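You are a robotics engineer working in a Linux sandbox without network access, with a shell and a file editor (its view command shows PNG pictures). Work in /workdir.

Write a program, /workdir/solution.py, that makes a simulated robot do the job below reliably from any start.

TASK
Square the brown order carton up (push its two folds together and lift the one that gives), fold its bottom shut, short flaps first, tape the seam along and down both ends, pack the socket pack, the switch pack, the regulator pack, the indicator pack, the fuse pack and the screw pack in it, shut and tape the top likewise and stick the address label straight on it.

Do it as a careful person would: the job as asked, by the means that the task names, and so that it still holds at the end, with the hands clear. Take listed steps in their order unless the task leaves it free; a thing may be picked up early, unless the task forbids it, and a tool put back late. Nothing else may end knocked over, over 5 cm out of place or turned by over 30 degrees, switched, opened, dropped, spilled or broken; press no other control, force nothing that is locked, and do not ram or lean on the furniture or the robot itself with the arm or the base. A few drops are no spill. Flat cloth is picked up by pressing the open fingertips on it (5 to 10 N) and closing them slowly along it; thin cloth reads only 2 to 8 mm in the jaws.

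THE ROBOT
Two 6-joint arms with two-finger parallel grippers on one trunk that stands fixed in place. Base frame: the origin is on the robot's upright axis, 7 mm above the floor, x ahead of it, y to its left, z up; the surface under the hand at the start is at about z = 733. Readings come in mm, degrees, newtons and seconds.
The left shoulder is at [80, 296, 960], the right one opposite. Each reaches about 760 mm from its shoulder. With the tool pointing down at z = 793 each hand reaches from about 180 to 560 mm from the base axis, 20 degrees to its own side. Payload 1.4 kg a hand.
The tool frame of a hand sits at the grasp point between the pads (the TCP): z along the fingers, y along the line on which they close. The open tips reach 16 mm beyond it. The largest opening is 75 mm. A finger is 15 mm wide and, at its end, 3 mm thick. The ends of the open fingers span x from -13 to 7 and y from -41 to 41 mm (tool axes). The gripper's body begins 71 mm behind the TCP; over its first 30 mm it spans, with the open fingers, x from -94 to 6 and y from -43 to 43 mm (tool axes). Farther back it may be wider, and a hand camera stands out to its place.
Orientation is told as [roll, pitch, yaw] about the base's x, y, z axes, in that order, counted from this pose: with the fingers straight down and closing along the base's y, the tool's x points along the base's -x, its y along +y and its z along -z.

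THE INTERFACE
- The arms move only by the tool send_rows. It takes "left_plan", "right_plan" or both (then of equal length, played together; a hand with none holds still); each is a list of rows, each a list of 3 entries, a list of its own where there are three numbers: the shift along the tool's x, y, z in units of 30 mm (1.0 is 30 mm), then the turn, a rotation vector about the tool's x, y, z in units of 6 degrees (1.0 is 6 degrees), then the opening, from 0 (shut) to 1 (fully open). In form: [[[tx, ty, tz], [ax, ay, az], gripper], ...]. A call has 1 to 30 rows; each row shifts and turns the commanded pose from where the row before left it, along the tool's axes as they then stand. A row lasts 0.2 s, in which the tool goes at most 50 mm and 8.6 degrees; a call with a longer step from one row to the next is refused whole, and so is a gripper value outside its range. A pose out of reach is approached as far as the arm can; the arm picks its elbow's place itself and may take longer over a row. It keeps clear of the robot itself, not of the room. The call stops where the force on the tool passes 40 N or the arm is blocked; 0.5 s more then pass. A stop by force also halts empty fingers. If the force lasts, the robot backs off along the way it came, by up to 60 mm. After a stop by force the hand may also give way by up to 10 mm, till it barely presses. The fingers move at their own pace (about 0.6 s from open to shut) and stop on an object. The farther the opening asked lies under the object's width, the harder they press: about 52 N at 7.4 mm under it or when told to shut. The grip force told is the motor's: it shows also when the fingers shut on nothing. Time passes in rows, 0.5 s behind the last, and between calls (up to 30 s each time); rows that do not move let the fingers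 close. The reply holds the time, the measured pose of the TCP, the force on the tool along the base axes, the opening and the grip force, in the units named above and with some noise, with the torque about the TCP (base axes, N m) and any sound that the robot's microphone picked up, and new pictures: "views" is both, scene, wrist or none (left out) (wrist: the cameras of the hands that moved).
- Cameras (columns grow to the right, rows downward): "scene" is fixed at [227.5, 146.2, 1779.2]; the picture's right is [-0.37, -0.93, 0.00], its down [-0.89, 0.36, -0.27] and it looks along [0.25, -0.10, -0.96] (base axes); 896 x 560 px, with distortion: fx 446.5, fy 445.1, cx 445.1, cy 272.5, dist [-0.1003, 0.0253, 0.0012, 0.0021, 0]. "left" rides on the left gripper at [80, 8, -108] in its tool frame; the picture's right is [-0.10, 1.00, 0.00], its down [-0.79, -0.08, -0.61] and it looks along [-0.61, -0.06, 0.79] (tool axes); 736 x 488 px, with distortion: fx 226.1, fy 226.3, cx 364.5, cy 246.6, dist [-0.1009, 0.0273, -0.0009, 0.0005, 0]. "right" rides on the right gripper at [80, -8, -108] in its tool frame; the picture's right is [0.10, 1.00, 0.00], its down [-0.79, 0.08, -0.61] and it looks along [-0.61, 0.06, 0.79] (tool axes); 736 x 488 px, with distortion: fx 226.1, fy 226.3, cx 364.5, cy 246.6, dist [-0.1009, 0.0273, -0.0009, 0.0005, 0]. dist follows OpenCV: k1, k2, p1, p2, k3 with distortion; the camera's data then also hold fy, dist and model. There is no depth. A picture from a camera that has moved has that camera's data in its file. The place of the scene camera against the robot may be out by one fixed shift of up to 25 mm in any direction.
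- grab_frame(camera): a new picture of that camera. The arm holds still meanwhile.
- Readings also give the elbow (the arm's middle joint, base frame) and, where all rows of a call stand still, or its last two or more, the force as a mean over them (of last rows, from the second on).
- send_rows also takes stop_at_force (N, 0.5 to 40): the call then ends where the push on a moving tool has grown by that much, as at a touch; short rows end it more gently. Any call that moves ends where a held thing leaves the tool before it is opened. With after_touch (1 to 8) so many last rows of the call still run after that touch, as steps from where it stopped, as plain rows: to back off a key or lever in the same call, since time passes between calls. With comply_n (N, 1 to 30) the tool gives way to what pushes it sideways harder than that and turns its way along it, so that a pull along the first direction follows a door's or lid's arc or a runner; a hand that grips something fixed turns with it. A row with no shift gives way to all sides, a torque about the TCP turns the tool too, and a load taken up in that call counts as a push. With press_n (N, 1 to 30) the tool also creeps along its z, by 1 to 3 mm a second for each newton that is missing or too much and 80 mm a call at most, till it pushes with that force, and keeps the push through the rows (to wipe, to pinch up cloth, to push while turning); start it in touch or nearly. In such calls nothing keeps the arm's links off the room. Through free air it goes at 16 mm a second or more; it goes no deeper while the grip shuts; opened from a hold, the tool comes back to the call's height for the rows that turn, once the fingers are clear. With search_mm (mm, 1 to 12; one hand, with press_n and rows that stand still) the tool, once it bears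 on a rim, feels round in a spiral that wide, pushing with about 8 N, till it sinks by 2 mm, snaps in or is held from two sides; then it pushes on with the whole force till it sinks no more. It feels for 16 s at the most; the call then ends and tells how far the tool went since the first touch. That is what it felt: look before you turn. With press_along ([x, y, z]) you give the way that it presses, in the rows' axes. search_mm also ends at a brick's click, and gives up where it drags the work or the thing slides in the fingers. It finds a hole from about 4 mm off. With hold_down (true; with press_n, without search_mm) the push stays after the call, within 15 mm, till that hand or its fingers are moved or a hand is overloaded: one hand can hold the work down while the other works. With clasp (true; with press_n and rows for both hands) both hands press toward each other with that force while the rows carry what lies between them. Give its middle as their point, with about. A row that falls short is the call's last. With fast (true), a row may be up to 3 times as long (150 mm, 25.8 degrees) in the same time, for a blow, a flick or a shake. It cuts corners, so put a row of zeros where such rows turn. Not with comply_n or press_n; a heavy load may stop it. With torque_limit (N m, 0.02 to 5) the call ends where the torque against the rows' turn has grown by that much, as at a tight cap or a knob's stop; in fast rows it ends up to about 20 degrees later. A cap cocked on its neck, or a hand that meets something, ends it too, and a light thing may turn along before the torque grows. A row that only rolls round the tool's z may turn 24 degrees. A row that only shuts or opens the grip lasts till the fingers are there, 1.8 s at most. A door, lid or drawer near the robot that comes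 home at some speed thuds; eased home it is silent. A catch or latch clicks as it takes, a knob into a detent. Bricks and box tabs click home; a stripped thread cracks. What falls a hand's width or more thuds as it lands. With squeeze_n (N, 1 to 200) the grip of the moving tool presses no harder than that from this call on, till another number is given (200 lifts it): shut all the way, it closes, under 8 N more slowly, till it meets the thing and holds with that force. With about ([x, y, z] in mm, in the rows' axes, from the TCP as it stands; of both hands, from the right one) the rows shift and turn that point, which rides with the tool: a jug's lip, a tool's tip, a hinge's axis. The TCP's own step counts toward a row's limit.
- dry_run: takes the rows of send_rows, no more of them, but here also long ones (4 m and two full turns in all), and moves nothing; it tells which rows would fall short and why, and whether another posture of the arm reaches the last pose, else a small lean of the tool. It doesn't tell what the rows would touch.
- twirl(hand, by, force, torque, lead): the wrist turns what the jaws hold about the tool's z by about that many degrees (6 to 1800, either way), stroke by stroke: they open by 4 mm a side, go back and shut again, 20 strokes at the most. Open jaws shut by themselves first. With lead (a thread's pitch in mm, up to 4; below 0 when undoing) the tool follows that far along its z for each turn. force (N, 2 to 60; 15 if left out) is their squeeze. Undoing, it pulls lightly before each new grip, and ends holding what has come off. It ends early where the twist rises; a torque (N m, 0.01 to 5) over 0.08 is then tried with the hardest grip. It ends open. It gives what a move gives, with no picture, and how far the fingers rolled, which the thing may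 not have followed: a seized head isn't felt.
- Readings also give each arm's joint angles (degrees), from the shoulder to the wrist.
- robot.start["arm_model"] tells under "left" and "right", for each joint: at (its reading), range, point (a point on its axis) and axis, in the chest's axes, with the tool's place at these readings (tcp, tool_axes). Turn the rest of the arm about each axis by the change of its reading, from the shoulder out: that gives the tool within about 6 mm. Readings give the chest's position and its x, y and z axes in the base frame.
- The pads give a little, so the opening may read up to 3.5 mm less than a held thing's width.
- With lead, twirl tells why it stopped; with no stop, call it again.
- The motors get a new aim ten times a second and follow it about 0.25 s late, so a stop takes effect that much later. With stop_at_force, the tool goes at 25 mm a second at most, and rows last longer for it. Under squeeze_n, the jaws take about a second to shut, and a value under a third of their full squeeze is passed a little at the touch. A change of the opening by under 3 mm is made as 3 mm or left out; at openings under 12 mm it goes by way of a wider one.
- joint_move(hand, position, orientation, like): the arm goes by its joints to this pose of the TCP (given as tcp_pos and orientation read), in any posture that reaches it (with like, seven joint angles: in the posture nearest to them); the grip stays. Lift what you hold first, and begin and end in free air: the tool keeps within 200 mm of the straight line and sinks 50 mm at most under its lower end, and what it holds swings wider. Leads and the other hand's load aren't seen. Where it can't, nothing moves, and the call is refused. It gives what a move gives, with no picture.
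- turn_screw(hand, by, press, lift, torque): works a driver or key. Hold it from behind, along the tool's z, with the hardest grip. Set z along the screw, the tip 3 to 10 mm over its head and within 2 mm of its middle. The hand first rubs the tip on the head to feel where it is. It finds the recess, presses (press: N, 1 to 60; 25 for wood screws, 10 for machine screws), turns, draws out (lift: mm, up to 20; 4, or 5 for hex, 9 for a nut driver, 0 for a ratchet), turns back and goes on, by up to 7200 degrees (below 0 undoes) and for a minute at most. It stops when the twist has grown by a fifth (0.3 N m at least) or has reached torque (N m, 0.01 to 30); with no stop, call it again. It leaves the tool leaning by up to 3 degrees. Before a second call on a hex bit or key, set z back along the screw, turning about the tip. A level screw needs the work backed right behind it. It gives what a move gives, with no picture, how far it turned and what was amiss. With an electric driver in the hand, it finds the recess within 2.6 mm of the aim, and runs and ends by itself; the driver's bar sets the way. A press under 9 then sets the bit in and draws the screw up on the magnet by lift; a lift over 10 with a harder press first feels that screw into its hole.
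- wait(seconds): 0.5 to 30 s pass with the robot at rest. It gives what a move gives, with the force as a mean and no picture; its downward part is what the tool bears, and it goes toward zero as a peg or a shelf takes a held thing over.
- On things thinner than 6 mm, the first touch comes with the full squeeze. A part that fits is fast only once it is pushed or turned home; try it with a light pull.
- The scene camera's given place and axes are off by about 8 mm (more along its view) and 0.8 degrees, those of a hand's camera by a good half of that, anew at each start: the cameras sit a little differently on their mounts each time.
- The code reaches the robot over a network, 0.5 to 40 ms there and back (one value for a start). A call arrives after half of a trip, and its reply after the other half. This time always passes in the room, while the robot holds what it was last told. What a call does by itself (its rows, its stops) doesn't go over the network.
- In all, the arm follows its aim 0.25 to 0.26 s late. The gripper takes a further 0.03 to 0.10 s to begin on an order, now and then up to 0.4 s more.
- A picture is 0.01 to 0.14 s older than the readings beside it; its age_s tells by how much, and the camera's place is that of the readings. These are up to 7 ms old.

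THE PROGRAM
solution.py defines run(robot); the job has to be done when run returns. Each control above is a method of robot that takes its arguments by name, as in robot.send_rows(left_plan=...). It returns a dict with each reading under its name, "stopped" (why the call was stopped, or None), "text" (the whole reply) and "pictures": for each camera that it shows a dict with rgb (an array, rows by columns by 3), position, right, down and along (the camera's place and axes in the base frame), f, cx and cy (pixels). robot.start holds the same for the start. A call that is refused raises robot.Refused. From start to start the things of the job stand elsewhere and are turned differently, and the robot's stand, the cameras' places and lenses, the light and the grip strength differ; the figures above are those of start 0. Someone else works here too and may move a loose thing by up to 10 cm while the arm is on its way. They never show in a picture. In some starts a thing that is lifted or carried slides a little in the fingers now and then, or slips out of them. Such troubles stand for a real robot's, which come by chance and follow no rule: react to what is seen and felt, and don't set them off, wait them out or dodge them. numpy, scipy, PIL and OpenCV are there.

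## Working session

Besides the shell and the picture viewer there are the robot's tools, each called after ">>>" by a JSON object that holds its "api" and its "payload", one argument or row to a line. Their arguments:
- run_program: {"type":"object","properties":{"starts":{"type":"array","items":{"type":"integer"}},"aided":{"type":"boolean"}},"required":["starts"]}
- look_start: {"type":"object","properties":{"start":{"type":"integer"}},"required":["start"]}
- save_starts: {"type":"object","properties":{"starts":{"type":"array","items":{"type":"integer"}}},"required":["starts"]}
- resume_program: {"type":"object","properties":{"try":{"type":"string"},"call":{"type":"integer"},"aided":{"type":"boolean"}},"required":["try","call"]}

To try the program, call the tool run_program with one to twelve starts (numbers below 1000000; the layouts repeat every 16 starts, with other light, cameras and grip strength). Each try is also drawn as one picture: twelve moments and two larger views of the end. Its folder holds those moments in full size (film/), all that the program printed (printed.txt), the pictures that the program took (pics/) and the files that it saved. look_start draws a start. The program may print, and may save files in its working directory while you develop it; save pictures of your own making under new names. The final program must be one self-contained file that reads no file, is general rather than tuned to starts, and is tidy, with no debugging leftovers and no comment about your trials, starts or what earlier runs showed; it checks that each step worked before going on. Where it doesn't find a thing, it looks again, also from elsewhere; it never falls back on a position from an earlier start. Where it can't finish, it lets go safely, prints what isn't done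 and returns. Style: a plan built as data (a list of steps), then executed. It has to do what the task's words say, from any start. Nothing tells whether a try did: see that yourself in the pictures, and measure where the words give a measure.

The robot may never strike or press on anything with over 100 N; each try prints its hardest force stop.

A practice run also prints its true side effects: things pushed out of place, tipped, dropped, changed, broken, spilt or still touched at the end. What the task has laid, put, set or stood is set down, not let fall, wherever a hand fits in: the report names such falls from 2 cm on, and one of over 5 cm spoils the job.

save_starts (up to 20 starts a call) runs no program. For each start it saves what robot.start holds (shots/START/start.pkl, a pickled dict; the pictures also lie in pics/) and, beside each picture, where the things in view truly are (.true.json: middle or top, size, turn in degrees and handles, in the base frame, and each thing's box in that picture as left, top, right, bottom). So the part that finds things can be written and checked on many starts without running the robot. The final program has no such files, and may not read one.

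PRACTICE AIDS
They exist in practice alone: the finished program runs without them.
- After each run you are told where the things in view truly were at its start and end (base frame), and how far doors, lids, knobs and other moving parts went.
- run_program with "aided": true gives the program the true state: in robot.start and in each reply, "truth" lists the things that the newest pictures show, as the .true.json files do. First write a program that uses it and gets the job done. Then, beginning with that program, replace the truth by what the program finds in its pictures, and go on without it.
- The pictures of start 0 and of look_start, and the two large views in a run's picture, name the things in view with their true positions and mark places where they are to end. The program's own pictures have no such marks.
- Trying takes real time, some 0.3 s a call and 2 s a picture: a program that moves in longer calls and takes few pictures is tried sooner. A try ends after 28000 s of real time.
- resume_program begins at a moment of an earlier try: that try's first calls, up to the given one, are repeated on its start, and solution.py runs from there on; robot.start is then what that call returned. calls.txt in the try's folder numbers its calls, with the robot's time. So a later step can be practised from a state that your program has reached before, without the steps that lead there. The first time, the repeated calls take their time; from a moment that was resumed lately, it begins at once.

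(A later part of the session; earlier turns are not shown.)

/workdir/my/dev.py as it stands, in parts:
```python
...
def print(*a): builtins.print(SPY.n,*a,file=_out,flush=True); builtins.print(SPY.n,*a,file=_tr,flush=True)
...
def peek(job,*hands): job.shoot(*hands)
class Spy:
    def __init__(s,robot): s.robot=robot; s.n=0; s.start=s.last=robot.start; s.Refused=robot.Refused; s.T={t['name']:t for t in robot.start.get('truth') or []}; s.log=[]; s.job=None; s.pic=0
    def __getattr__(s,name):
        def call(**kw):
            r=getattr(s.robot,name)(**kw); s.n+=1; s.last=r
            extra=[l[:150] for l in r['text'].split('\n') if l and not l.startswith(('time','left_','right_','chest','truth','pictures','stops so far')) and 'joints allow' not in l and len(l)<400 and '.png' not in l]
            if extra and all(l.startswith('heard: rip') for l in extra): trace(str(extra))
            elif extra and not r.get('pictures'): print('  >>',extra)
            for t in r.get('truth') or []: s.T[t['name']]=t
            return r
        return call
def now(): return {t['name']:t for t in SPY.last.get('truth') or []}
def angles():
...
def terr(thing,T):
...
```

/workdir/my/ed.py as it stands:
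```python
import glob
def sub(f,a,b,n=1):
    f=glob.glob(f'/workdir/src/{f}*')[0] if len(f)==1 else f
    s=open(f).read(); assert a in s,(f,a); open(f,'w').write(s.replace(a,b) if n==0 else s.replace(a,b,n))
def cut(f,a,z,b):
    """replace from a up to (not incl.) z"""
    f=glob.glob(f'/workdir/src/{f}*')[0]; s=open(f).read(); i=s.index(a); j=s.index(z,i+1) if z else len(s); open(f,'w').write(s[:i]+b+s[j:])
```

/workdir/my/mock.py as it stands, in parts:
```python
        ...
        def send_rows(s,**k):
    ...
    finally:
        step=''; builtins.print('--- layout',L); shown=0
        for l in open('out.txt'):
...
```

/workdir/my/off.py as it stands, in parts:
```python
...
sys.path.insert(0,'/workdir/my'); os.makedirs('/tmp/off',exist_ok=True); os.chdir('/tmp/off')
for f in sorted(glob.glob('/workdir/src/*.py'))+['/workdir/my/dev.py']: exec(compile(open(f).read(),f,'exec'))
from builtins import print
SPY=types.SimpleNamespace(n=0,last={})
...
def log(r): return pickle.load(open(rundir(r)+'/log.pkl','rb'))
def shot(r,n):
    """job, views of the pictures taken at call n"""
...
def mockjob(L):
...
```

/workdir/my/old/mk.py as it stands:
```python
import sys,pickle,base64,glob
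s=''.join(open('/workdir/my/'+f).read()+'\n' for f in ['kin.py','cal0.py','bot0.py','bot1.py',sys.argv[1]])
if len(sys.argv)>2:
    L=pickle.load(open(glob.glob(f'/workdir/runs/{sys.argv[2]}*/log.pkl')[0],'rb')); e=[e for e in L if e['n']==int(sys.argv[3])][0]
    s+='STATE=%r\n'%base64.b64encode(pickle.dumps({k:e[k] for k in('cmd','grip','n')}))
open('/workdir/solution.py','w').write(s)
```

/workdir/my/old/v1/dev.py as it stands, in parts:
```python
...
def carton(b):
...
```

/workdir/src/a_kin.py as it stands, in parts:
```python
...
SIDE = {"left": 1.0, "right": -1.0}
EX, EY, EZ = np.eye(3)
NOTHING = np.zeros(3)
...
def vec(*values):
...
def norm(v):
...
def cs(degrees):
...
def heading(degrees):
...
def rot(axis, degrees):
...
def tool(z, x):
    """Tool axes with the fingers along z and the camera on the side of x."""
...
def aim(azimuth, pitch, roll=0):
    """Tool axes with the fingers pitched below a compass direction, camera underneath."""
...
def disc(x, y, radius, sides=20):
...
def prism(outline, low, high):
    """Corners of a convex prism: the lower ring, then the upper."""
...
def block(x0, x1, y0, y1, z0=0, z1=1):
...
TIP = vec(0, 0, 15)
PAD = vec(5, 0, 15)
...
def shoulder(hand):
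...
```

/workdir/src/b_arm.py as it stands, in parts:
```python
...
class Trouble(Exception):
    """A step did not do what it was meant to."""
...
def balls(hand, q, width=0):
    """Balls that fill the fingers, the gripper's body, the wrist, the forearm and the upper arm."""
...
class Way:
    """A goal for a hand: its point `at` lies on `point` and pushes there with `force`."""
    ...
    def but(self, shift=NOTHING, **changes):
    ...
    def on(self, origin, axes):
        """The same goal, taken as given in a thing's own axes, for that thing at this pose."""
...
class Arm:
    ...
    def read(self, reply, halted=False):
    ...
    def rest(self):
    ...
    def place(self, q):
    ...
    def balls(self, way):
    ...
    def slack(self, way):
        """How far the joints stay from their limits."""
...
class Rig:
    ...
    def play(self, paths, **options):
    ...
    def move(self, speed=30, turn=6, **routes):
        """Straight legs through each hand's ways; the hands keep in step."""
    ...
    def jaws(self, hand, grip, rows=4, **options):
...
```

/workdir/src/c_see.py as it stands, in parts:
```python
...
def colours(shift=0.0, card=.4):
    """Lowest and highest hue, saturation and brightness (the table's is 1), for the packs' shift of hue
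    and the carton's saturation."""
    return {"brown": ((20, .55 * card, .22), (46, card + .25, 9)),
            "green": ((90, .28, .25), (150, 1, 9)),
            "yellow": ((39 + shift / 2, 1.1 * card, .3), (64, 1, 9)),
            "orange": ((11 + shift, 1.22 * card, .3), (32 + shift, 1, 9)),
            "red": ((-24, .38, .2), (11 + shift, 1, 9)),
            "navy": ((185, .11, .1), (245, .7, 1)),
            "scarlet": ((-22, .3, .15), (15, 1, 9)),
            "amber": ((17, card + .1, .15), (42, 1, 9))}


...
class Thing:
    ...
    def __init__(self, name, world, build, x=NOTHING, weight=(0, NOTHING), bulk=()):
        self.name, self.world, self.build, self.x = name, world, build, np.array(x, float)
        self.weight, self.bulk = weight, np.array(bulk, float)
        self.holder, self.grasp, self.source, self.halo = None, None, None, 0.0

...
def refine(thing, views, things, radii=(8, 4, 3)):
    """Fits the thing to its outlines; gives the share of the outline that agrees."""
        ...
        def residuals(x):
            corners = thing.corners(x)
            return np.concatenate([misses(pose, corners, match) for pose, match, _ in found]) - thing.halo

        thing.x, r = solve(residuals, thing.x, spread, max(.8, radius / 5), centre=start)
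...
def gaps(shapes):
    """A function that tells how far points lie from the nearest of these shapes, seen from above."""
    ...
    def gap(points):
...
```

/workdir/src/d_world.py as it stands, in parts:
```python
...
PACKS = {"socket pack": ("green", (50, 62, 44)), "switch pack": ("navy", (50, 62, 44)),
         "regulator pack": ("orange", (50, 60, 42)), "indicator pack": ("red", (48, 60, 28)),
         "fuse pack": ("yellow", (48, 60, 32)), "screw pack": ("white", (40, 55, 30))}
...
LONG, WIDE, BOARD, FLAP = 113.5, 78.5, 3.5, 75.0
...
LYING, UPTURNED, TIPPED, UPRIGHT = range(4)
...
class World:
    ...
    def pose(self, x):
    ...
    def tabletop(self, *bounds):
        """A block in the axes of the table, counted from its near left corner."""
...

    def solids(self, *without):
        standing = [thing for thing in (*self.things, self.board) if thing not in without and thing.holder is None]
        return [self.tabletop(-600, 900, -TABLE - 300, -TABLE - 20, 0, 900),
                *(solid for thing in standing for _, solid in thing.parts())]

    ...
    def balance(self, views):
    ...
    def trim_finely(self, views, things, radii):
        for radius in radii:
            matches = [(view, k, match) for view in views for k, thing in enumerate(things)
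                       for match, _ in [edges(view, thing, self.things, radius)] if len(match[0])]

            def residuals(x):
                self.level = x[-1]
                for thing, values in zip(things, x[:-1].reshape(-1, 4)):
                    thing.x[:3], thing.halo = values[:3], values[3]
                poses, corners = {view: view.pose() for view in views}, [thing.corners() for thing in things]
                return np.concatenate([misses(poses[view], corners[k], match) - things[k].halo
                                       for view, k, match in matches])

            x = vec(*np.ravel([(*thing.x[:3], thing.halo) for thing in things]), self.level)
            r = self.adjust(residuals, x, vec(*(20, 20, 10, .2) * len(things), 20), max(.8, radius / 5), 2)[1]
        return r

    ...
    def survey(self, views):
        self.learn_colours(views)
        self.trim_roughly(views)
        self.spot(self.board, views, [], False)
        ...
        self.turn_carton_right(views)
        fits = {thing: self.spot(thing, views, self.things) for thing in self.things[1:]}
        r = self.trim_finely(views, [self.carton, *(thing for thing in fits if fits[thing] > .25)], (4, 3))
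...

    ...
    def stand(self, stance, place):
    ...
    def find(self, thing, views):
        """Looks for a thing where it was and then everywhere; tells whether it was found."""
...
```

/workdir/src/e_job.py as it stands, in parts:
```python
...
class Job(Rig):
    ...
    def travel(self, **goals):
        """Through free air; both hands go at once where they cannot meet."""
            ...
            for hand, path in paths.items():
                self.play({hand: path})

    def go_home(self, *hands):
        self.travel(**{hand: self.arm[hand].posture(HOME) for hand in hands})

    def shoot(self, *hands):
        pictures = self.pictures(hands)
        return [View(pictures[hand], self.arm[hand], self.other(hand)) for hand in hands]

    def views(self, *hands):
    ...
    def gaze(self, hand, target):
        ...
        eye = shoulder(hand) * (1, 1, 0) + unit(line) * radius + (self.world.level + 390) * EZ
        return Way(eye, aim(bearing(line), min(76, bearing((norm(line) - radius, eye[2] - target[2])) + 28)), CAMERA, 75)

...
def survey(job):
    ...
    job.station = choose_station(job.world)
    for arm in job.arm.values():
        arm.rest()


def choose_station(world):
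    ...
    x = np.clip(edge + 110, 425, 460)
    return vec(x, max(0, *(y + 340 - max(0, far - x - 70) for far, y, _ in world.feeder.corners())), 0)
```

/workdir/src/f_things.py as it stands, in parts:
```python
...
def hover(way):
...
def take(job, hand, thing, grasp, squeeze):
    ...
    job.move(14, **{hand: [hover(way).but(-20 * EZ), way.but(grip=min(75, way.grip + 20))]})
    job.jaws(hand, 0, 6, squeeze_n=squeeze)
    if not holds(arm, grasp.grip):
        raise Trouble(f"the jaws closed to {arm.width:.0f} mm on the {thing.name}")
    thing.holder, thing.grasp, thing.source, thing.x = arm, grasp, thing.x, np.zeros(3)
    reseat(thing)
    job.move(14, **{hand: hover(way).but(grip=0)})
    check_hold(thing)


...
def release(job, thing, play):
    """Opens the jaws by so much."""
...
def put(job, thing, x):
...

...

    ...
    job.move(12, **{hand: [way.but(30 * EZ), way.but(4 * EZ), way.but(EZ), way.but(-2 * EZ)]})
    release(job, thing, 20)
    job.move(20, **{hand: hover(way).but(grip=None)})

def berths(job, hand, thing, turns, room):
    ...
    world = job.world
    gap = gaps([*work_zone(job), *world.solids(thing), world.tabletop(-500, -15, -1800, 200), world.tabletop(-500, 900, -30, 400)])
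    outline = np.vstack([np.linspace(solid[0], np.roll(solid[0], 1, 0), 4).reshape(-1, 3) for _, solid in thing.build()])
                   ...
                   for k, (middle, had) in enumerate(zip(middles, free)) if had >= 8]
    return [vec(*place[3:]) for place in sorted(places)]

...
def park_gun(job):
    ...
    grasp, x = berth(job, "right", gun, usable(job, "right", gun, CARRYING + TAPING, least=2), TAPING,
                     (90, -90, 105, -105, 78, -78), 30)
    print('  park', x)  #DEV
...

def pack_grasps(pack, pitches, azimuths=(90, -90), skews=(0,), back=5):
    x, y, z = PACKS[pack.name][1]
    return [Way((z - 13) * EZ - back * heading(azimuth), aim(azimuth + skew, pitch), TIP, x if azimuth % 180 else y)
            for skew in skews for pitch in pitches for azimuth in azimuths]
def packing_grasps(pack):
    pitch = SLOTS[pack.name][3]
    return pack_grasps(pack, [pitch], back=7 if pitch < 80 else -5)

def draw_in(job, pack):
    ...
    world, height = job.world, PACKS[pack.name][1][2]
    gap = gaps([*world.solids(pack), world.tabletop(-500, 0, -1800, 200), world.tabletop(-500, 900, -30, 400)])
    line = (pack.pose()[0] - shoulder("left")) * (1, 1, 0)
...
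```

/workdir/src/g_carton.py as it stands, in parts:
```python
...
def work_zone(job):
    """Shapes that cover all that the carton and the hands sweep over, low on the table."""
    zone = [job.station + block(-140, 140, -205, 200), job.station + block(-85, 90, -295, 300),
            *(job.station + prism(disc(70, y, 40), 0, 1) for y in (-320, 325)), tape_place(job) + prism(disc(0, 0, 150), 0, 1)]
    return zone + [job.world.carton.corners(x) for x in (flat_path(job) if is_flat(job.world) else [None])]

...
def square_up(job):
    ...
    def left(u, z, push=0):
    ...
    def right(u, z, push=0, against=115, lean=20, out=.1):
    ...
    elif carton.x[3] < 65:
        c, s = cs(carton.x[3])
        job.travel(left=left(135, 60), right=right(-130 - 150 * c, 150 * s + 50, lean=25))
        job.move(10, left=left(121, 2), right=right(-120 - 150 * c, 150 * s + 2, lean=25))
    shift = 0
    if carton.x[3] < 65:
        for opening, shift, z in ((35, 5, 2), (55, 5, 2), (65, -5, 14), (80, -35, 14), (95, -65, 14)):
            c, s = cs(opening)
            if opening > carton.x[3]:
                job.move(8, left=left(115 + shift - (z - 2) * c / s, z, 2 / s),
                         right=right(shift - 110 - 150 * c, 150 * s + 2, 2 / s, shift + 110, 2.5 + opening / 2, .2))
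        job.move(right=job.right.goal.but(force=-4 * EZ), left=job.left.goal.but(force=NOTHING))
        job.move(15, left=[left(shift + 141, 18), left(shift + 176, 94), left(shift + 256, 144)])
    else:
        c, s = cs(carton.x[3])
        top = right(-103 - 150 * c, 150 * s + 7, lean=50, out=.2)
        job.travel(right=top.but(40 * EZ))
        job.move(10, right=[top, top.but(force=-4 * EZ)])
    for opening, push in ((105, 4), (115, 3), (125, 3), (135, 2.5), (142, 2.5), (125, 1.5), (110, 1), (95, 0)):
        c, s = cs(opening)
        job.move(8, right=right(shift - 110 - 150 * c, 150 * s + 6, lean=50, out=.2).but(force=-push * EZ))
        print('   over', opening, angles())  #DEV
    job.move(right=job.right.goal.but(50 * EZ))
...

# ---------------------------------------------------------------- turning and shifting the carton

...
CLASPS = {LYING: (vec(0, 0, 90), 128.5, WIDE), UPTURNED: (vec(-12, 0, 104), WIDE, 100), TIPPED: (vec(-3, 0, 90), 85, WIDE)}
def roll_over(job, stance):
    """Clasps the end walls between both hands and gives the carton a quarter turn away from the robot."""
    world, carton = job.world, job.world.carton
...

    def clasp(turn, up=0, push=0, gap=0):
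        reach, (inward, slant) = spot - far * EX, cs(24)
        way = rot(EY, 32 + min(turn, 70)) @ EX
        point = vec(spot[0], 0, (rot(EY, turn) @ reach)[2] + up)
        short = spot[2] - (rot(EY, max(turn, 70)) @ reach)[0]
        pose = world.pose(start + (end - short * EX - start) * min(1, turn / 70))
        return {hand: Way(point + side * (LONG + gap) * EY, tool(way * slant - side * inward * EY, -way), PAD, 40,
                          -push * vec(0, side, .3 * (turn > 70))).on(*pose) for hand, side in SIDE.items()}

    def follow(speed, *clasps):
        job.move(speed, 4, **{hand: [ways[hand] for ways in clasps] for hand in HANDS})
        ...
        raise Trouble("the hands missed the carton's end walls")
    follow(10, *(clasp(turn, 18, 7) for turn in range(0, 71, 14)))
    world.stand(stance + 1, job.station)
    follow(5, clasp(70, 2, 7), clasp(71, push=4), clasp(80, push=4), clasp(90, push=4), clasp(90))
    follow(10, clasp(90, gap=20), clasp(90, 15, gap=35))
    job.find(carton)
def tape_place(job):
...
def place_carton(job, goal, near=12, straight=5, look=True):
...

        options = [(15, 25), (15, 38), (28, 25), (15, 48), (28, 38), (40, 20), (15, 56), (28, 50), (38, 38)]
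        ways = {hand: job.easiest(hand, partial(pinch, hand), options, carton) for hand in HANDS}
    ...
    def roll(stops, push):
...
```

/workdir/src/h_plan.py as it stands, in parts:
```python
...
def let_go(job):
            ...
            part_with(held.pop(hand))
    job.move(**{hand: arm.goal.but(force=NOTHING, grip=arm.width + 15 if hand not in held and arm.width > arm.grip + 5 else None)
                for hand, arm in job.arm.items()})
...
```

View /workdir/my/m.png

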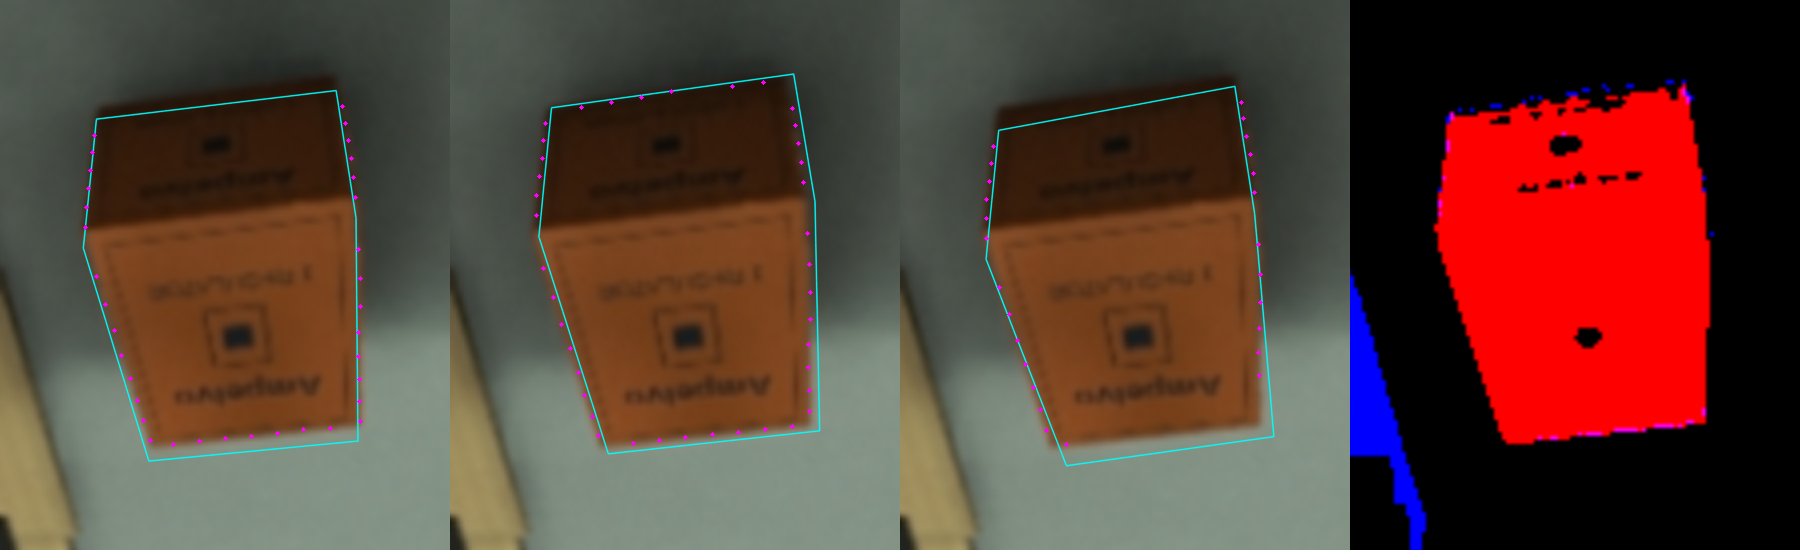

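```bash
cd /workdir/my && cat > t1.py <<'E'
exec(open('/workdir/my/off.py').read())
job,V=shot('061_start0',68); print('halos',[round(t.halo,1) for t in job.world.things])
J=[mockjob(s) for s in range(16)]
def path(st,y0,gap):
    spot,far,_=CLASPS[st]
    return [(t,vec(425+spot[0],y0+gap,741+(rot(EY,t)@(spot-far*EX))[2]+18*(0<t<90))) for t in (0,15,30,45,60,75,89,90)]
def low(a,W):
    B=np.vstack([a.balls(w) for w in W]); return (B[:,2]-B[:,3]).min()-741
for y0 in (-20,10,40):
  res=[]
  for b0,b1,t0,t1 in itertools.product((12,18,24),(18,24,30),(10,16,22),(96,102,108)):
    if not 80<=t1-t0<=92: continue
    W=[]
    for st in (0,2):
        for t,p in path(st,y0,LONG):
            i,s=cs(b0+(b1-b0)*t/90); way=rot(EY,t0+(t1-t0)*t/90)@EX; W.append(Way(p,tool(way*s-i*EY,-way),PAD,60,-7*EY))
    res.append((round(min(j.left.slack(w) for j in J for w in W)),round(low(J[0].left,W)),b0,b1,t0,t1))
  print(y0,sorted(res)[::-1][:7],[r for r in res if r[2:]==(12,18,10,102)])
  res=[]
  for az,pi,r0 in itertools.product((60,70,80),(20,28),(-90,-70,-45,-20,0)):
    W=[Way(p,aim(az,pi,r0+t),TIP,0,7*EY) for st in (0,2) for t,p in path(st,y0,-LONG)]
    res.append((round(min(j.right.slack(w) for j in J for w in W)),round(low(J[0].right,W)),az,pi,r0))
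  print('  R',sorted(res)[::-1][:12])
E
python3 t1.py
```

```text
halos [np.float64(-0.1), np.float64(-0.1), np.float64(0.3), np.float64(-0.3), np.float64(-0.2), np.float64(1.1), np.float64(-0.4), np.float64(-0.5), np.float64(0.1)]
-20 [(7, 11, 12, 30, 22, 108), (7, 11, 12, 30, 22, 102), (7, 11, 12, 24, 22, 108), (7, 11, 12, 24, 22, 102), (7, 11, 12, 18, 22, 102), (7, 8, 12, 18, 22, 108), (6, 15, 18, 30, 22, 108)] [(-5, 11, 12, 18, 10, 102)]
  R [(31, 61, 60, 28, 0), (27, 66, 60, 28, -20), (26, 40, 60, 20, 0), (25, 80, 70, 28, -45), (25, 66, 70, 28, -20), (25, 61, 70, 28, 0), (23, 80, 60, 28, -45), (22, 45, 60, 20, -20), (20, 66, 80, 28, -20), (20, 61, 80, 28, 0), (19, 61, 70, 20, -45), (19, 61, 60, 20, -45)]
10 [(9, 19, 24, 30, 22, 108), (9, 19, 24, 30, 22, 102), (9, 19, 24, 24, 22, 102), (9, 18, 24, 24, 22, 108), (9, 15, 18, 30, 22, 108), (9, 15, 18, 30, 22, 102), (9, 15, 18, 24, 22, 108)] [(0, 11, 12, 18, 10, 102)]
  R [(31, 61, 60, 28, 0), (28, 80, 70, 28, -45), (28, 66, 70, 28, -20), (28, 66, 60, 28, -20), (27, 61, 70, 28, 0), (26, 40, 60, 20, 0), (24, 80, 60, 28, -45), (23, 61, 70, 20, -45), (23, 45, 60, 20, -20), (22, 66, 80, 28, -20), (22, 61, 80, 28, 0), (22, 45, 70, 20, -20)]
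40 [(10, 19, 24, 30, 22, 108), (10, 19, 24, 30, 22, 102), (10, 19, 24, 24, 22, 102), (10, 18, 24, 24, 22, 108), (10, 11, 24, 18, 22, 102), (10, 8, 24, 18, 22, 108), (8, 21, 24, 30, 16, 108)] [(-1, 11, 12, 18, 10, 102)]
  R [(33, 61, 60, 28, 0), (31, 80, 70, 28, -45), (31, 66, 70, 28, -20), (30, 66, 60, 28, -20), (30, 61, 70, 28, 0), (27, 80, 60, 28, -45), (26, 61, 70, 20, -45), (26, 45, 70, 20, -20), (25, 40, 70, 20, 0), (24, 66, 80, 28, -20), (24, 61, 80, 28, 0), (24, 40, 60, 20, 0)]
```

```bash
cd /workdir/my && python3 - <<'E'
from ed import *
cut('g','    def clasp(turn','    def follow','''    def clasp(turn, up=0, push=0, gap=0):
        (c, s), (inward, slant), way = cs(turn), cs(22 + turn / 11), rot(EY, 19 + .97 * turn) @ EX
        point = vec(spot[0], 0, spot[2] * c + (far - spot[0]) * s + up)
        hands = {"left": (tool(way * slant - inward * EY, -way), PAD, 62), "right": (aim(70, 28, turn - 45), TIP, 0)}
        return {hand: Way(point + side * (LONG + gap) * EY, *hands[hand], -side * push * EY)
                .on(*world.pose(start + (end - start) * turn / 90)) for hand, side in SIDE.items()}

''')
sub('g','"""Clasps the end walls between both hands and gives','"""Clasps the end walls with three fingertips and gives')
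cut('g','    follow(10, *(clasp(turn, 18','    follow(10, clasp(90, gap=20)','''    follow(10, *(clasp(turn, 18, 7) for turn in range(0, 91, 15)))
    snap(job)  #DEV
    world.stand(stance + 1, job.station)
    follow(5, clasp(90, push=7), clasp(90))
''')
cut('g','    zone = [job.station + block','    return zone +','''    zone = [job.station + block(*bounds) for bounds in ((-140, 140, -205, 200), (-85, 90, 0, 305), (-25, 95, -290, 350))]
    zone.append(tape_place(job) * (1, 1, 0) + prism(disc(0, 0, 150), 0, 1))
''')
sub('e','y + 340 - max(0, far - x - 70)','y + 300 - max(0, far - x - 100)')
sub('e','return vec(x, max(0, *','return vec(x, max(10, *')
sub('e','eye[2] - target[2])) + 28)','eye[2] - target[2])) + 16)')
# over-fold until square
cut('g','    else:\n        c, s = cs(carton.x[3])\n        top','# ---------------------------------------------------------------- turning','''    else:
        c, s = cs(carton.x[3])
        top = right(-103 - 150 * c, 150 * s + 7, lean=50, out=.2)
        job.travel(right=top.but(40 * EZ))
        job.move(10, right=[top, top.but(force=-4 * EZ)])
    for opening, push in ((105, 4), (115, 3), (125, 3), (135, 2.5), (142, 2.5), (125, 1.5), (110, 1), (95, 0)):
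        c, s = cs(opening)
        way = right(shift - 110 - 150 * c, 150 * s + 6, lean=50, out=.2)
        for more in (0, .7, 1.4, 2.1):
            job.move(8, right=way.but(force=-(push + more) * EZ))
            print('   over', opening, more, (job.right.point() - way.point) @ pose[1], angles())  #DEV
            if opening < 140 or job.right.point()[2] < way.point[2] + 3:
                break
    job.move(right=job.right.goal.but(50 * EZ))
    job.world.stand(LYING, carton.x[:3] + shift * pose[1][:, 1])
    job.find(carton)
    if abs(carton.x[3] - 90) > 12:
        raise Trouble("the carton does not stand square")


''')
sub('g','options = [(15, 25), (15, 38), (28, 25), (15, 48), (28, 38), (40, 20), (15, 56), (28, 50), (38, 38)]','options = [(28, 25), (28, 38), (18, 25), (18, 38), (18, 48), (40, 20), (18, 56), (28, 50), (38, 38)]')
# colours
sub('c','((90, .28, .25)','((90, .28, .15)'); sub('c','1.1 * card, .3)','1.1 * card, .18)'); sub('c','1.22 * card, .3)','1.22 * card, .16)'); sub('c','((-24, .38, .2)','((-24, .38, .15)')
sub('d','''        fits = {thing: self.spot''','''        for thing in self.things:
            thing.halo = 0
        fits = {thing: self.spot''')
# berths
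cut('f','    gap = gaps([*work_zone(job), *world.solids(thing), world','    return [vec(*place[3:])','''    gap, inside = gaps([*work_zone(job), *world.solids(thing)]), gaps(world.brinks())
    outline = np.vstack([np.linspace(solid[0], np.roll(solid[0], 1, 0), 4).reshape(-1, 3) for _, solid in thing.build()])
    places = []
    for azimuth, turn in itertools.product(SIDE[hand] * np.arange(-24, 80, 3), turns):
        middles, axes = shoulder(hand) + np.arange(220, 530, 12)[:, None] * heading(azimuth), rot(EZ, azimuth + turn)
        free = np.minimum(gap(middles[:, None] + outline @ axes.T).min(1), inside(middles + axes @ thing.weight[1]) - 25)
        places += [(-min(had, room), -k, abs(azimuth), *middle[:2], azimuth + turn)
                   for k, (middle, had) in enumerate(zip(middles, free)) if had >= 8]
''')
sub('f','gap = gaps([*world.solids(pack), world.tabletop(-500, 0, -1800, 200), world.tabletop(-500, 900, -30, 400)])','gap = gaps([*world.solids(pack), *world.brinks()])')
sub('d','    def solids(self','''    def brinks(self):
        return [self.tabletop(-500, 0, -1800, 200), self.tabletop(-500, 900, -20, 400)]

    def solids(self''')
sub('f','(90, -90, 105, -105, 78, -78), 30)','range(72, 289, 12), 30)')
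sub('e','''                self.play({hand: path})

''','''                self.play({hand: path})
        self.check_arrival(*goals)

    def check_arrival(self, *hands):
        for hand in hands:
            if norm(self.arm[hand].point() - self.arm[hand].goal.point) > 18:
                raise Trouble(f"the {hand} hand is held up")

''')
sub('f','''    release(job, thing, 20)
''','''    job.check_arrival(hand)
    release(job, thing, 20)
''')
sub('h','''    job.move(**{hand: arm.goal.but(force=NOTHING, grip=''','''    for arm in job.arm.values():
        arm.rest()
    job.move(**{hand: arm.goal.but(grip=''')
sub('/workdir/my/dev.py','class Spy:','''def snap(job): job.take(job.robot.send_rows(left_plan=[[[0,0,0],[0,0,0],job.left.grip/75]],views='scene')); SPY.log.append(dict(n=SPY.n,truth=now()))
class Spy:''')
E
cat > t1.py <<'E'
exec(open('/workdir/my/off.py').read())
r='061_start0'
for n,k in ((68,2),(73,2),(97,0),(112,0),(117,0),(50,1),(84,4)):
    job,V=shot(r,n); W=job.world; W.limits=colours(-2.3,.42); W.balance(V); p=W.packs[k]; x=p.x.copy(); print(n,terr(p,now()),round(p.halo,1),end=' -> ')
    for h in (p.halo,0):
        p.halo=h; p.x=x.copy(); print(round(refine(p,V,W.things,(14,8,4,3) if p.holder else (12,6,3)),2),p.x,terr(p,now()),end=' ')
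    print(p.grasp.R[:,2]*100 if p.holder else '')
E
python3 t1.py
```

```text
68 err [3 -2 -1] 1.1 -> 0.43 [340 193 -91] err [1 -1 2] 0.63 [339 193 -92] err [-0 -1 -0] 
73 held err [1 -5 2] 1.1 -> 0.56 [8 -7 -1] held err [1 5 -2] 0.57 [6 -4 -0] held err [1 2 0] [0 34 -94]
97 err [1 0 -0] -0.3 -> 0.58 [690 290 1] err [4 -0 -0] 0.65 [690 290 2] err [4 -1 -0] 
112 err [2 0 -1] -0.3 -> 0.63 [656 289 -17] err [4 -1 -0] 0.69 [656 289 -17] err [4 -1 -0] 
117 held err [6 -0 6] -0.3 -> 0.48 [-8 -6 4] held err [5 -0 -3] 0.48 [-8 -7 5] held err [6 -0 -4] [53 0 -85]
50 held err [1 1 1] -0.2 -> 0.48 [-1 -0 2] held err [1 1 1] 0.47 [-1 -0 2] held err [1 1 1] [0 9 -100]
84 held err [-0 -1 -4] -0.5 -> 0.46 [1 6 -1] held err [-0 -1 1] 0.46 [1 5 -2] held err [-0 -2 1] [0 -9 -100]
```

```bash
cd /workdir/my && python3 - <<'E'
from ed import *
sub('d','''        for thing in self.things:
            thing.halo = 0
''','')
sub('c',' - thing.halo\n','\n')
sub('c','self.holder, self.grasp, self.source, self.halo = None, None, None, 0.0','self.holder = self.grasp = self.source = None')
sub('d','''                self.level = x[-1]
                for thing, values in zip(things, x[:-1].reshape(-1, 4)):
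                    thing.x[:3], thing.halo = values[:3], values[3]
''','''                self.level, halos = x[-1], x[3::4]
                for thing, values in zip(things, x[:-1].reshape(-1, 4)):
                    thing.x[:3] = values[:3]
''')
sub('d','things[k].halo','halos[k]'); sub('d','(*thing.x[:3], thing.halo)','(*thing.x[:3], 0)')
sub('f','''def pack_grasps(pack, pitches, azimuths=(90, -90), skews=(0,), back=5):
    x, y, z = PACKS[pack.name][1]
    return [Way((z - 13) * EZ''','''def pack_grasps(pack, pitches, azimuths=(90, -90), skews=(0,), back=-5, depth=26):
    x, y, z = PACKS[pack.name][1]
    return [Way(max(9, z - depth) * EZ''')
sub('f','back=7 if pitch < 80 else -5)','back=7 if pitch < 80 else -5, depth=15)')
sub('f','''    job.jaws(hand, 0, 6, squeeze_n=squeeze)
''','''    job.jaws(hand, 0, 6, squeeze_n=squeeze)
    miss = arm.point() - way.point  #DEV
''')
sub('f','''    job.move(14, **{hand: hover(way).but(grip=0)})
''','''    job.move(14, **{hand: hover(way).but(grip=0)})
    print('   took', thing.name, 'miss', miss, 'width', arm.width, terr(thing, now()))  #DEV
''')
sub('f','''    job.check_arrival(hand)
''','''    print('   down', job.arm[hand].point() - way.point, terr(thing, now()))  #DEV
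    job.check_arrival(hand)
''')
E
python3 mk.py last=14; (OMP_NUM_THREADS=1 N=10 timeout 550 python3 mock.py 0 1 2 3 4 5 6 7 > /tmp/a.txt 2>&1 &  OMP_NUM_THREADS=1 N=10 timeout 550 python3 mock.py 8 9 10 11 12 13 14 15 > /tmp/b.txt 2>&1; wait); grep -v -E "slot|^end|draw" /tmp/a.txt /tmp/b.txt -h | cut -c1-110 | tr '\n' '|' | sed 's/--- layout/\n/g'
```

```text
 0|1   park [580 -300 288]|
 1|1   park [445 -612 213]|
 2|1   park [296 -472 84]|
 3|1   park [580 -300 288]|
 4|1   park [352 -300 264]|
 5|1   park [388 -317 285]|1   !route right 1 (0, 2, 1) [42, 0] [394 -342 840]|11   !route right 2 (0, 10, 1) [33, -1] [395 -343 840]|
 6|1   park [580 -300 288]|11   !near l5-carton -2|
 7|1   park [446 -404 225]|9   !ease left -1 (18, 56)|9   !route left 4 (0, 5, 1) [66, -1] [499 107 896]|9   !near l20-board -1|12   !ease left -1 (18, 56)|12   !near l20-board -1|
 8|1   park [569 -408 276]|
 9|1   park [327 -630 201]|
 10|1   park [440 -381 228]|
 11|1   park [395 -471 45]|
 12|1   park [481 -514 225]|
 13|1   park [404 -373 252]|
 14|1   park [393 -371 252]|
 15|1   park [323 -452 90]|11   !near l5-carton -2|
```

```bash
cd /workdir/my && python3 mk.py last=14 tries=2
```

```text
(no output)
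```

>>> {"api": "run_program", "payload": {
  "starts": [0,5,10,13],
  "aided": true
}}

```text
start 0: the program ran to its end; ended at 518 s after 243 calls; force stops 0; side effects: none; picture: runs/062_start0/film.png
truly, at the start (base frame, mm): brown order carton middle [371.0, 14.0, 735.0], turned -99.0 degrees; socket pack middle [683.0, 281.0, 755.0], turned 1.0 degrees; brown order carton inside top [325.0, 21.0, 811.0], turned -99.0 degrees; switch pack middle [332.0, 279.0, 755.0], turned -162.0 degrees; regulator pack middle [335.0, 189.0, 754.0], turned -93.0 degrees; indicator pack middle [407.0, 377.0, 747.0], turned -108.0 degrees; fuse pack middle [540.0, 165.0, 749.0], turned 12.0 degrees; screw pack middle [500.0, 303.0, 748.0], turned -99.0 degrees; address label middle [388.0, -503.0, 808.0], turned -93.0 degrees; brown order carton back bottom flap middle [258.0, -120.0, 744.0], turned to 0.0 degrees (shut 90.0, open 0.0); brown order carton front bottom flap middle [281.0, 28.0, 735.0], turned to 0.0 degrees (shut 90.0, open 0.0); brown order carton back wall middle [348.0, -134.0, 744.0], turned to 178.0 degrees (shut 90.0, open 0.0); brown order carton left bottom flap middle [290.0, 62.0, 741.0], turned to 0.0 degrees (shut 90.0, open 0.0); brown order carton left wall middle [376.0, 48.0, 741.0], turned to 2.0 degrees (shut 90.0, open 0.0); brown order carton back top flap middle [438.0, -149.0, 744.0], turned to 0.0 degrees (shut 90.0, open 0.0); brown order carton front top flap middle [461.0, -1.0, 735.0], turned to 0.0 degrees (shut 90.0, open 0.0)
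truly, at the end (base frame, mm): socket pack middle [385.0, 487.0, 755.0], turned -60.0 degrees; brown order carton inside top [374.0, 16.0, 811.0], turned -94.0 degrees; switch pack middle [550.0, 422.0, 755.0], turned -166.0 degrees; regulator pack middle [521.0, 533.0, 754.0], turned -64.0 degrees; indicator pack middle [417.0, 585.0, 747.0], turned 128.0 degrees; fuse pack middle [462.0, 429.0, 749.0], turned -74.0 degrees; screw pack middle [577.0, 294.0, 748.0], turned 179.0 degrees; address label middle [388.0, -503.0, 808.0], turned -93.0 degrees
truly, parts that move: brown order carton back bottom flap turns from 90 (shut) to 0 (open) degrees: 0 at the start, 0 to 0 on the way, 0 at the end; brown order carton front bottom flap turns from 90 (shut) to 0 (open) degrees: 0 at the start, 0 to 0.1 on the way, 0.1 at the end; brown order carton back wall turns from 90 (shut) to 0 (open) degrees: 178 at the start, 45 to 178 on the way, 123.1 at the end; brown order carton left bottom flap turns from 90 (shut) to 0 (open) degrees: 0 at the start, 0 to 0 on the way, -0 at the end; brown order carton left wall turns from 90 (shut) to 0 (open) degrees: 2 at the start, 2 to 135 on the way, 56.9 at the end; brown order carton back top flap turns from 90 (shut) to 0 (open) degrees: 0 at the start, 0 to 0 on the way, 0 at the end; brown order carton front top flap turns from 90 (shut) to 0 (open) degrees: 0 at the start, 0 to 0.4 on the way, 0.4 at the end; brown order carton left top flap turns from 90 (shut) to 0 (open) degrees: 0 at the start, 0 to 0 on the way, -0 at the end

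start 5: the program ran to its end; ended at 123 s after 57 calls; force stops 0; side effects: none; picture: runs/062_start5/film.png
truly, at the start (base frame, mm): brown order carton middle [426.0, 162.0, 750.0], turned -88.0 degrees; socket pack middle [473.0, 557.0, 770.0], turned 34.0 degrees; brown order carton inside top [379.0, 161.0, 826.0], turned -88.0 degrees; switch pack middle [337.0, 404.0, 770.0], turned -160.0 degrees; regulator pack middle [625.0, 460.0, 769.0], turned 81.0 degrees; indicator pack middle [448.0, 366.0, 762.0], turned -151.0 degrees; fuse pack middle [607.0, 355.0, 764.0], turned 84.0 degrees; screw pack middle [641.0, 280.0, 763.0], turned 57.0 degrees; address label middle [515.0, -336.0, 823.0], turned -105.0 degrees; brown order carton back bottom flap middle [339.0, 10.0, 759.0], turned to 0.0 degrees (shut 90.0, open 0.0); brown order carton right bottom flap middle [344.0, -25.0, 752.0], turned to -0.0 degrees (shut 90.0, open 0.0); brown order carton left bottom flap middle [338.0, 195.0, 756.0], turned to 0.0 degrees (shut 90.0, open 0.0); brown order carton left wall middle [425.0, 198.0, 756.0], turned to 2.0 degrees (shut 90.0, open 0.0); brown order carton front bottom flap middle [335.0, 160.0, 750.0], turned to 0.0 degrees (shut 90.0, open 0.0); brown order carton back wall middle [430.0, 13.0, 759.0], turned to 178.0 degrees (shut 90.0, open 0.0); brown order carton right wall middle [431.0, -23.0, 752.0], turned to 2.0 degrees (shut 90.0, open 0.0)
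truly, at the end (base frame, mm): brown order carton middle [426.0, 162.0, 750.0], turned -88.0 degrees; socket pack middle [473.0, 557.0, 770.0], turned 34.0 degrees; brown order carton inside top [379.0, 161.0, 826.0], turned -88.0 degrees; switch pack middle [337.0, 404.0, 770.0], turned -160.0 degrees; regulator pack middle [625.0, 460.0, 769.0], turned 81.0 degrees; indicator pack middle [448.0, 366.0, 762.0], turned -151.0 degrees; fuse pack middle [607.0, 355.0, 764.0], turned 84.0 degrees; screw pack middle [641.0, 280.0, 763.0], turned 57.0 degrees; address label middle [515.0, -336.0, 823.0], turned -105.0 degrees
truly, parts that move: brown order carton back bottom flap turns from 90 (shut) to 0 (open) degrees: 0 at the start, 0 to 0 on the way, 0 at the end; brown order carton right bottom flap turns from 90 (shut) to 0 (open) degrees: -0 at the start, -0 to -0 on the way, -0 at the end; brown order carton left bottom flap turns from 90 (shut) to 0 (open) degrees: 0 at the start, 0 to 0 on the way, 0 at the end; brown order carton left wall turns from 90 (shut) to 0 (open) degrees: 2 at the start, 2 to 2 on the way, 2 at the end; brown order carton front bottom flap turns from 90 (shut) to 0 (open) degrees: 0 at the start, 0 to 0 on the way, 0 at the end; brown order carton back wall turns from 90 (shut) to 0 (open) degrees: 178 at the start, 178 to 178 on the way, 178 at the end; brown order carton right wall turns from 90 (shut) to 0 (open) degrees: 2 at the start, 2 to 2 on the way, 2 at the end; brown order carton left top flap turns from 90 (shut) to 0 (open) degrees: 0 at the start, 0 to 0 on the way, 0 at the end

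start 10: the program ran to its end; ended at 240 s after 115 calls; force stops 0; side effects: none; picture: runs/062_start10/film.png
truly, at the start (base frame, mm): brown order carton middle [489.0, 69.0, 736.0], turned -88.0 degrees; socket pack middle [602.0, 272.0, 756.0], turned 158.0 degrees; brown order carton inside top [442.0, 67.0, 813.0], turned -88.0 degrees; switch pack middle [410.0, 289.0, 756.0], turned -162.0 degrees; regulator pack middle [705.0, 265.0, 755.0], turned -99.0 degrees; indicator pack middle [496.0, 355.0, 748.0], turned 168.0 degrees; fuse pack middle [696.0, 123.0, 750.0], turned -18.0 degrees; screw pack middle [704.0, 338.0, 749.0], turned 59.0 degrees; address label middle [525.0, -463.0, 810.0], turned -125.0 degrees; brown order carton back bottom flap middle [404.0, -84.0, 745.0], turned to 0.0 degrees (shut 90.0, open 0.0); brown order carton front bottom flap middle [397.0, 65.0, 736.0], turned to 0.0 degrees (shut 90.0, open 0.0); brown order carton right bottom flap middle [409.0, -119.0, 739.0], turned to -0.0 degrees (shut 90.0, open 0.0); brown order carton left bottom flap middle [400.0, 101.0, 743.0], turned to 0.0 degrees (shut 90.0, open 0.0); brown order carton back wall middle [495.0, -81.0, 745.0], turned to 178.0 degrees (shut 90.0, open 0.0); brown order carton left wall middle [487.0, 104.0, 743.0], turned to 2.0 degrees (shut 90.0, open 0.0); brown order carton back top flap middle [586.0, -77.0, 745.0], turned to 0.0 degrees (shut 90.0, open 0.0)
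truly, at the end (base frame, mm): brown order carton middle [426.0, 78.0, 736.0], turned -88.0 degrees; socket pack middle [420.0, 629.0, 756.0], turned -138.0 degrees; brown order carton inside top [379.0, 77.0, 813.0], turned -88.0 degrees; switch pack middle [538.0, 452.0, 756.0], turned -162.0 degrees; regulator pack middle [705.0, 265.0, 755.0], turned -99.0 degrees; indicator pack middle [504.0, 556.0, 748.0], turned 119.0 degrees; fuse pack middle [696.0, 123.0, 750.0], turned -18.0 degrees; screw pack middle [704.0, 338.0, 749.0], turned 59.0 degrees; address label middle [525.0, -463.0, 810.0], turned -125.0 degrees
truly, parts that move: brown order carton back bottom flap turns from 90 (shut) to 0 (open) degrees: 0 at the start, 0 to 0 on the way, 0 at the end; brown order carton front bottom flap turns from 90 (shut) to 0 (open) degrees: 0 at the start, 0 to 0 on the way, 0 at the end; brown order carton right bottom flap turns from 90 (shut) to 0 (open) degrees: -0 at the start, -0 to -0 on the way, -0 at the end; brown order carton left bottom flap turns from 90 (shut) to 0 (open) degrees: 0 at the start, 0 to 0 on the way, 0 at the end; brown order carton back wall turns from 90 (shut) to 0 (open) degrees: 178 at the start, 178 to 178 on the way, 178 at the end; brown order carton left wall turns from 90 (shut) to 0 (open) degrees: 2 at the start, 2 to 2 on the way, 2 at the end; brown order carton back top flap turns from 90 (shut) to 0 (open) degrees: 0 at the start, 0 to 0 on the way, 0 at the end; brown order carton left top flap turns from 90 (shut) to 0 (open) degrees: 0 at the start, 0 to 0 on the way, 0 at the end

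start 13: the program ran to its end; ended at 463 s after 209 calls; force stops 0; side effects: none; picture: runs/062_start13/film.png
truly, at the start (base frame, mm): brown order carton middle [488.0, 120.0, 746.0], turned -68.0 degrees; socket pack middle [436.0, 344.0, 766.0], turned -138.0 degrees; brown order carton inside top [445.0, 102.0, 823.0], turned -68.0 degrees; switch pack middle [364.0, 438.0, 766.0], turned -46.0 degrees; regulator pack middle [443.0, 534.0, 765.0], turned 169.0 degrees; indicator pack middle [466.0, 441.0, 758.0], turned -59.0 degrees; fuse pack middle [709.0, 97.0, 760.0], turned 106.0 degrees; screw pack middle [559.0, 454.0, 759.0], turned 176.0 degrees; address label middle [536.0, -347.0, 819.0], turned -81.0 degrees; brown order carton front bottom flap middle [404.0, 86.0, 746.0], turned to 0.0 degrees (shut 90.0, open 0.0); brown order carton left bottom flap middle [394.0, 120.0, 752.0], turned to 0.0 degrees (shut 90.0, open 0.0); brown order carton back bottom flap middle [459.0, -53.0, 755.0], turned to 0.0 degrees (shut 90.0, open 0.0); brown order carton left wall middle [475.0, 152.0, 752.0], turned to 2.0 degrees (shut 90.0, open 0.0); brown order carton back wall middle [544.0, -20.0, 755.0], turned to 178.0 degrees (shut 90.0, open 0.0); red tape gun middle [555.0, -188.0, 773.0], turned 2.0 degrees; brown order carton left top flap middle [557.0, 185.0, 752.0], turned to 0.0 degrees (shut 90.0, open 0.0)
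truly, at the end (base frame, mm): brown order carton middle [436.0, 15.0, 746.0], turned -92.0 degrees; socket pack middle [439.0, 635.0, 766.0], turned -139.0 degrees; brown order carton inside top [389.0, 16.0, 823.0], turned -92.0 degrees; switch pack middle [364.0, 438.0, 766.0], turned -46.0 degrees; regulator pack middle [443.0, 534.0, 765.0], turned 169.0 degrees; indicator pack middle [466.0, 441.0, 758.0], turned -59.0 degrees; fuse pack middle [357.0, 695.0, 760.0], turned -127.0 degrees; screw pack middle [559.0, 454.0, 759.0], turned 176.0 degrees; address label middle [536.0, -347.0, 819.0], turned -81.0 degrees
truly, parts that move: brown order carton front bottom flap turns from 90 (shut) to 0 (open) degrees: 0 at the start, 0 to 0.5 on the way, 0.4 at the end; brown order carton left bottom flap turns from 90 (shut) to 0 (open) degrees: 0 at the start, 0 to 0 on the way, -0 at the end; brown order carton back bottom flap turns from 90 (shut) to 0 (open) degrees: 0 at the start, 0 to 0.1 on the way, 0.1 at the end; brown order carton left wall turns from 90 (shut) to 0 (open) degrees: 2 at the start, 2 to 135 on the way, 57.5 at the end; brown order carton back wall turns from 90 (shut) to 0 (open) degrees: 178 at the start, 45 to 178 on the way, 122.5 at the end; brown order carton left top flap turns from 90 (shut) to 0 (open) degrees: 0 at the start, 0 to 0 on the way, -0 at the end; brown order carton front top flap turns from 90 (shut) to 0 (open) degrees: 0 at the start, 0 to 0.7 on the way, 0.7 at the end; brown order carton right bottom flap turns from 90 (shut) to 0 (open) degrees: -0 at the start, -0 to -0 on the way, -0 at the end
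```

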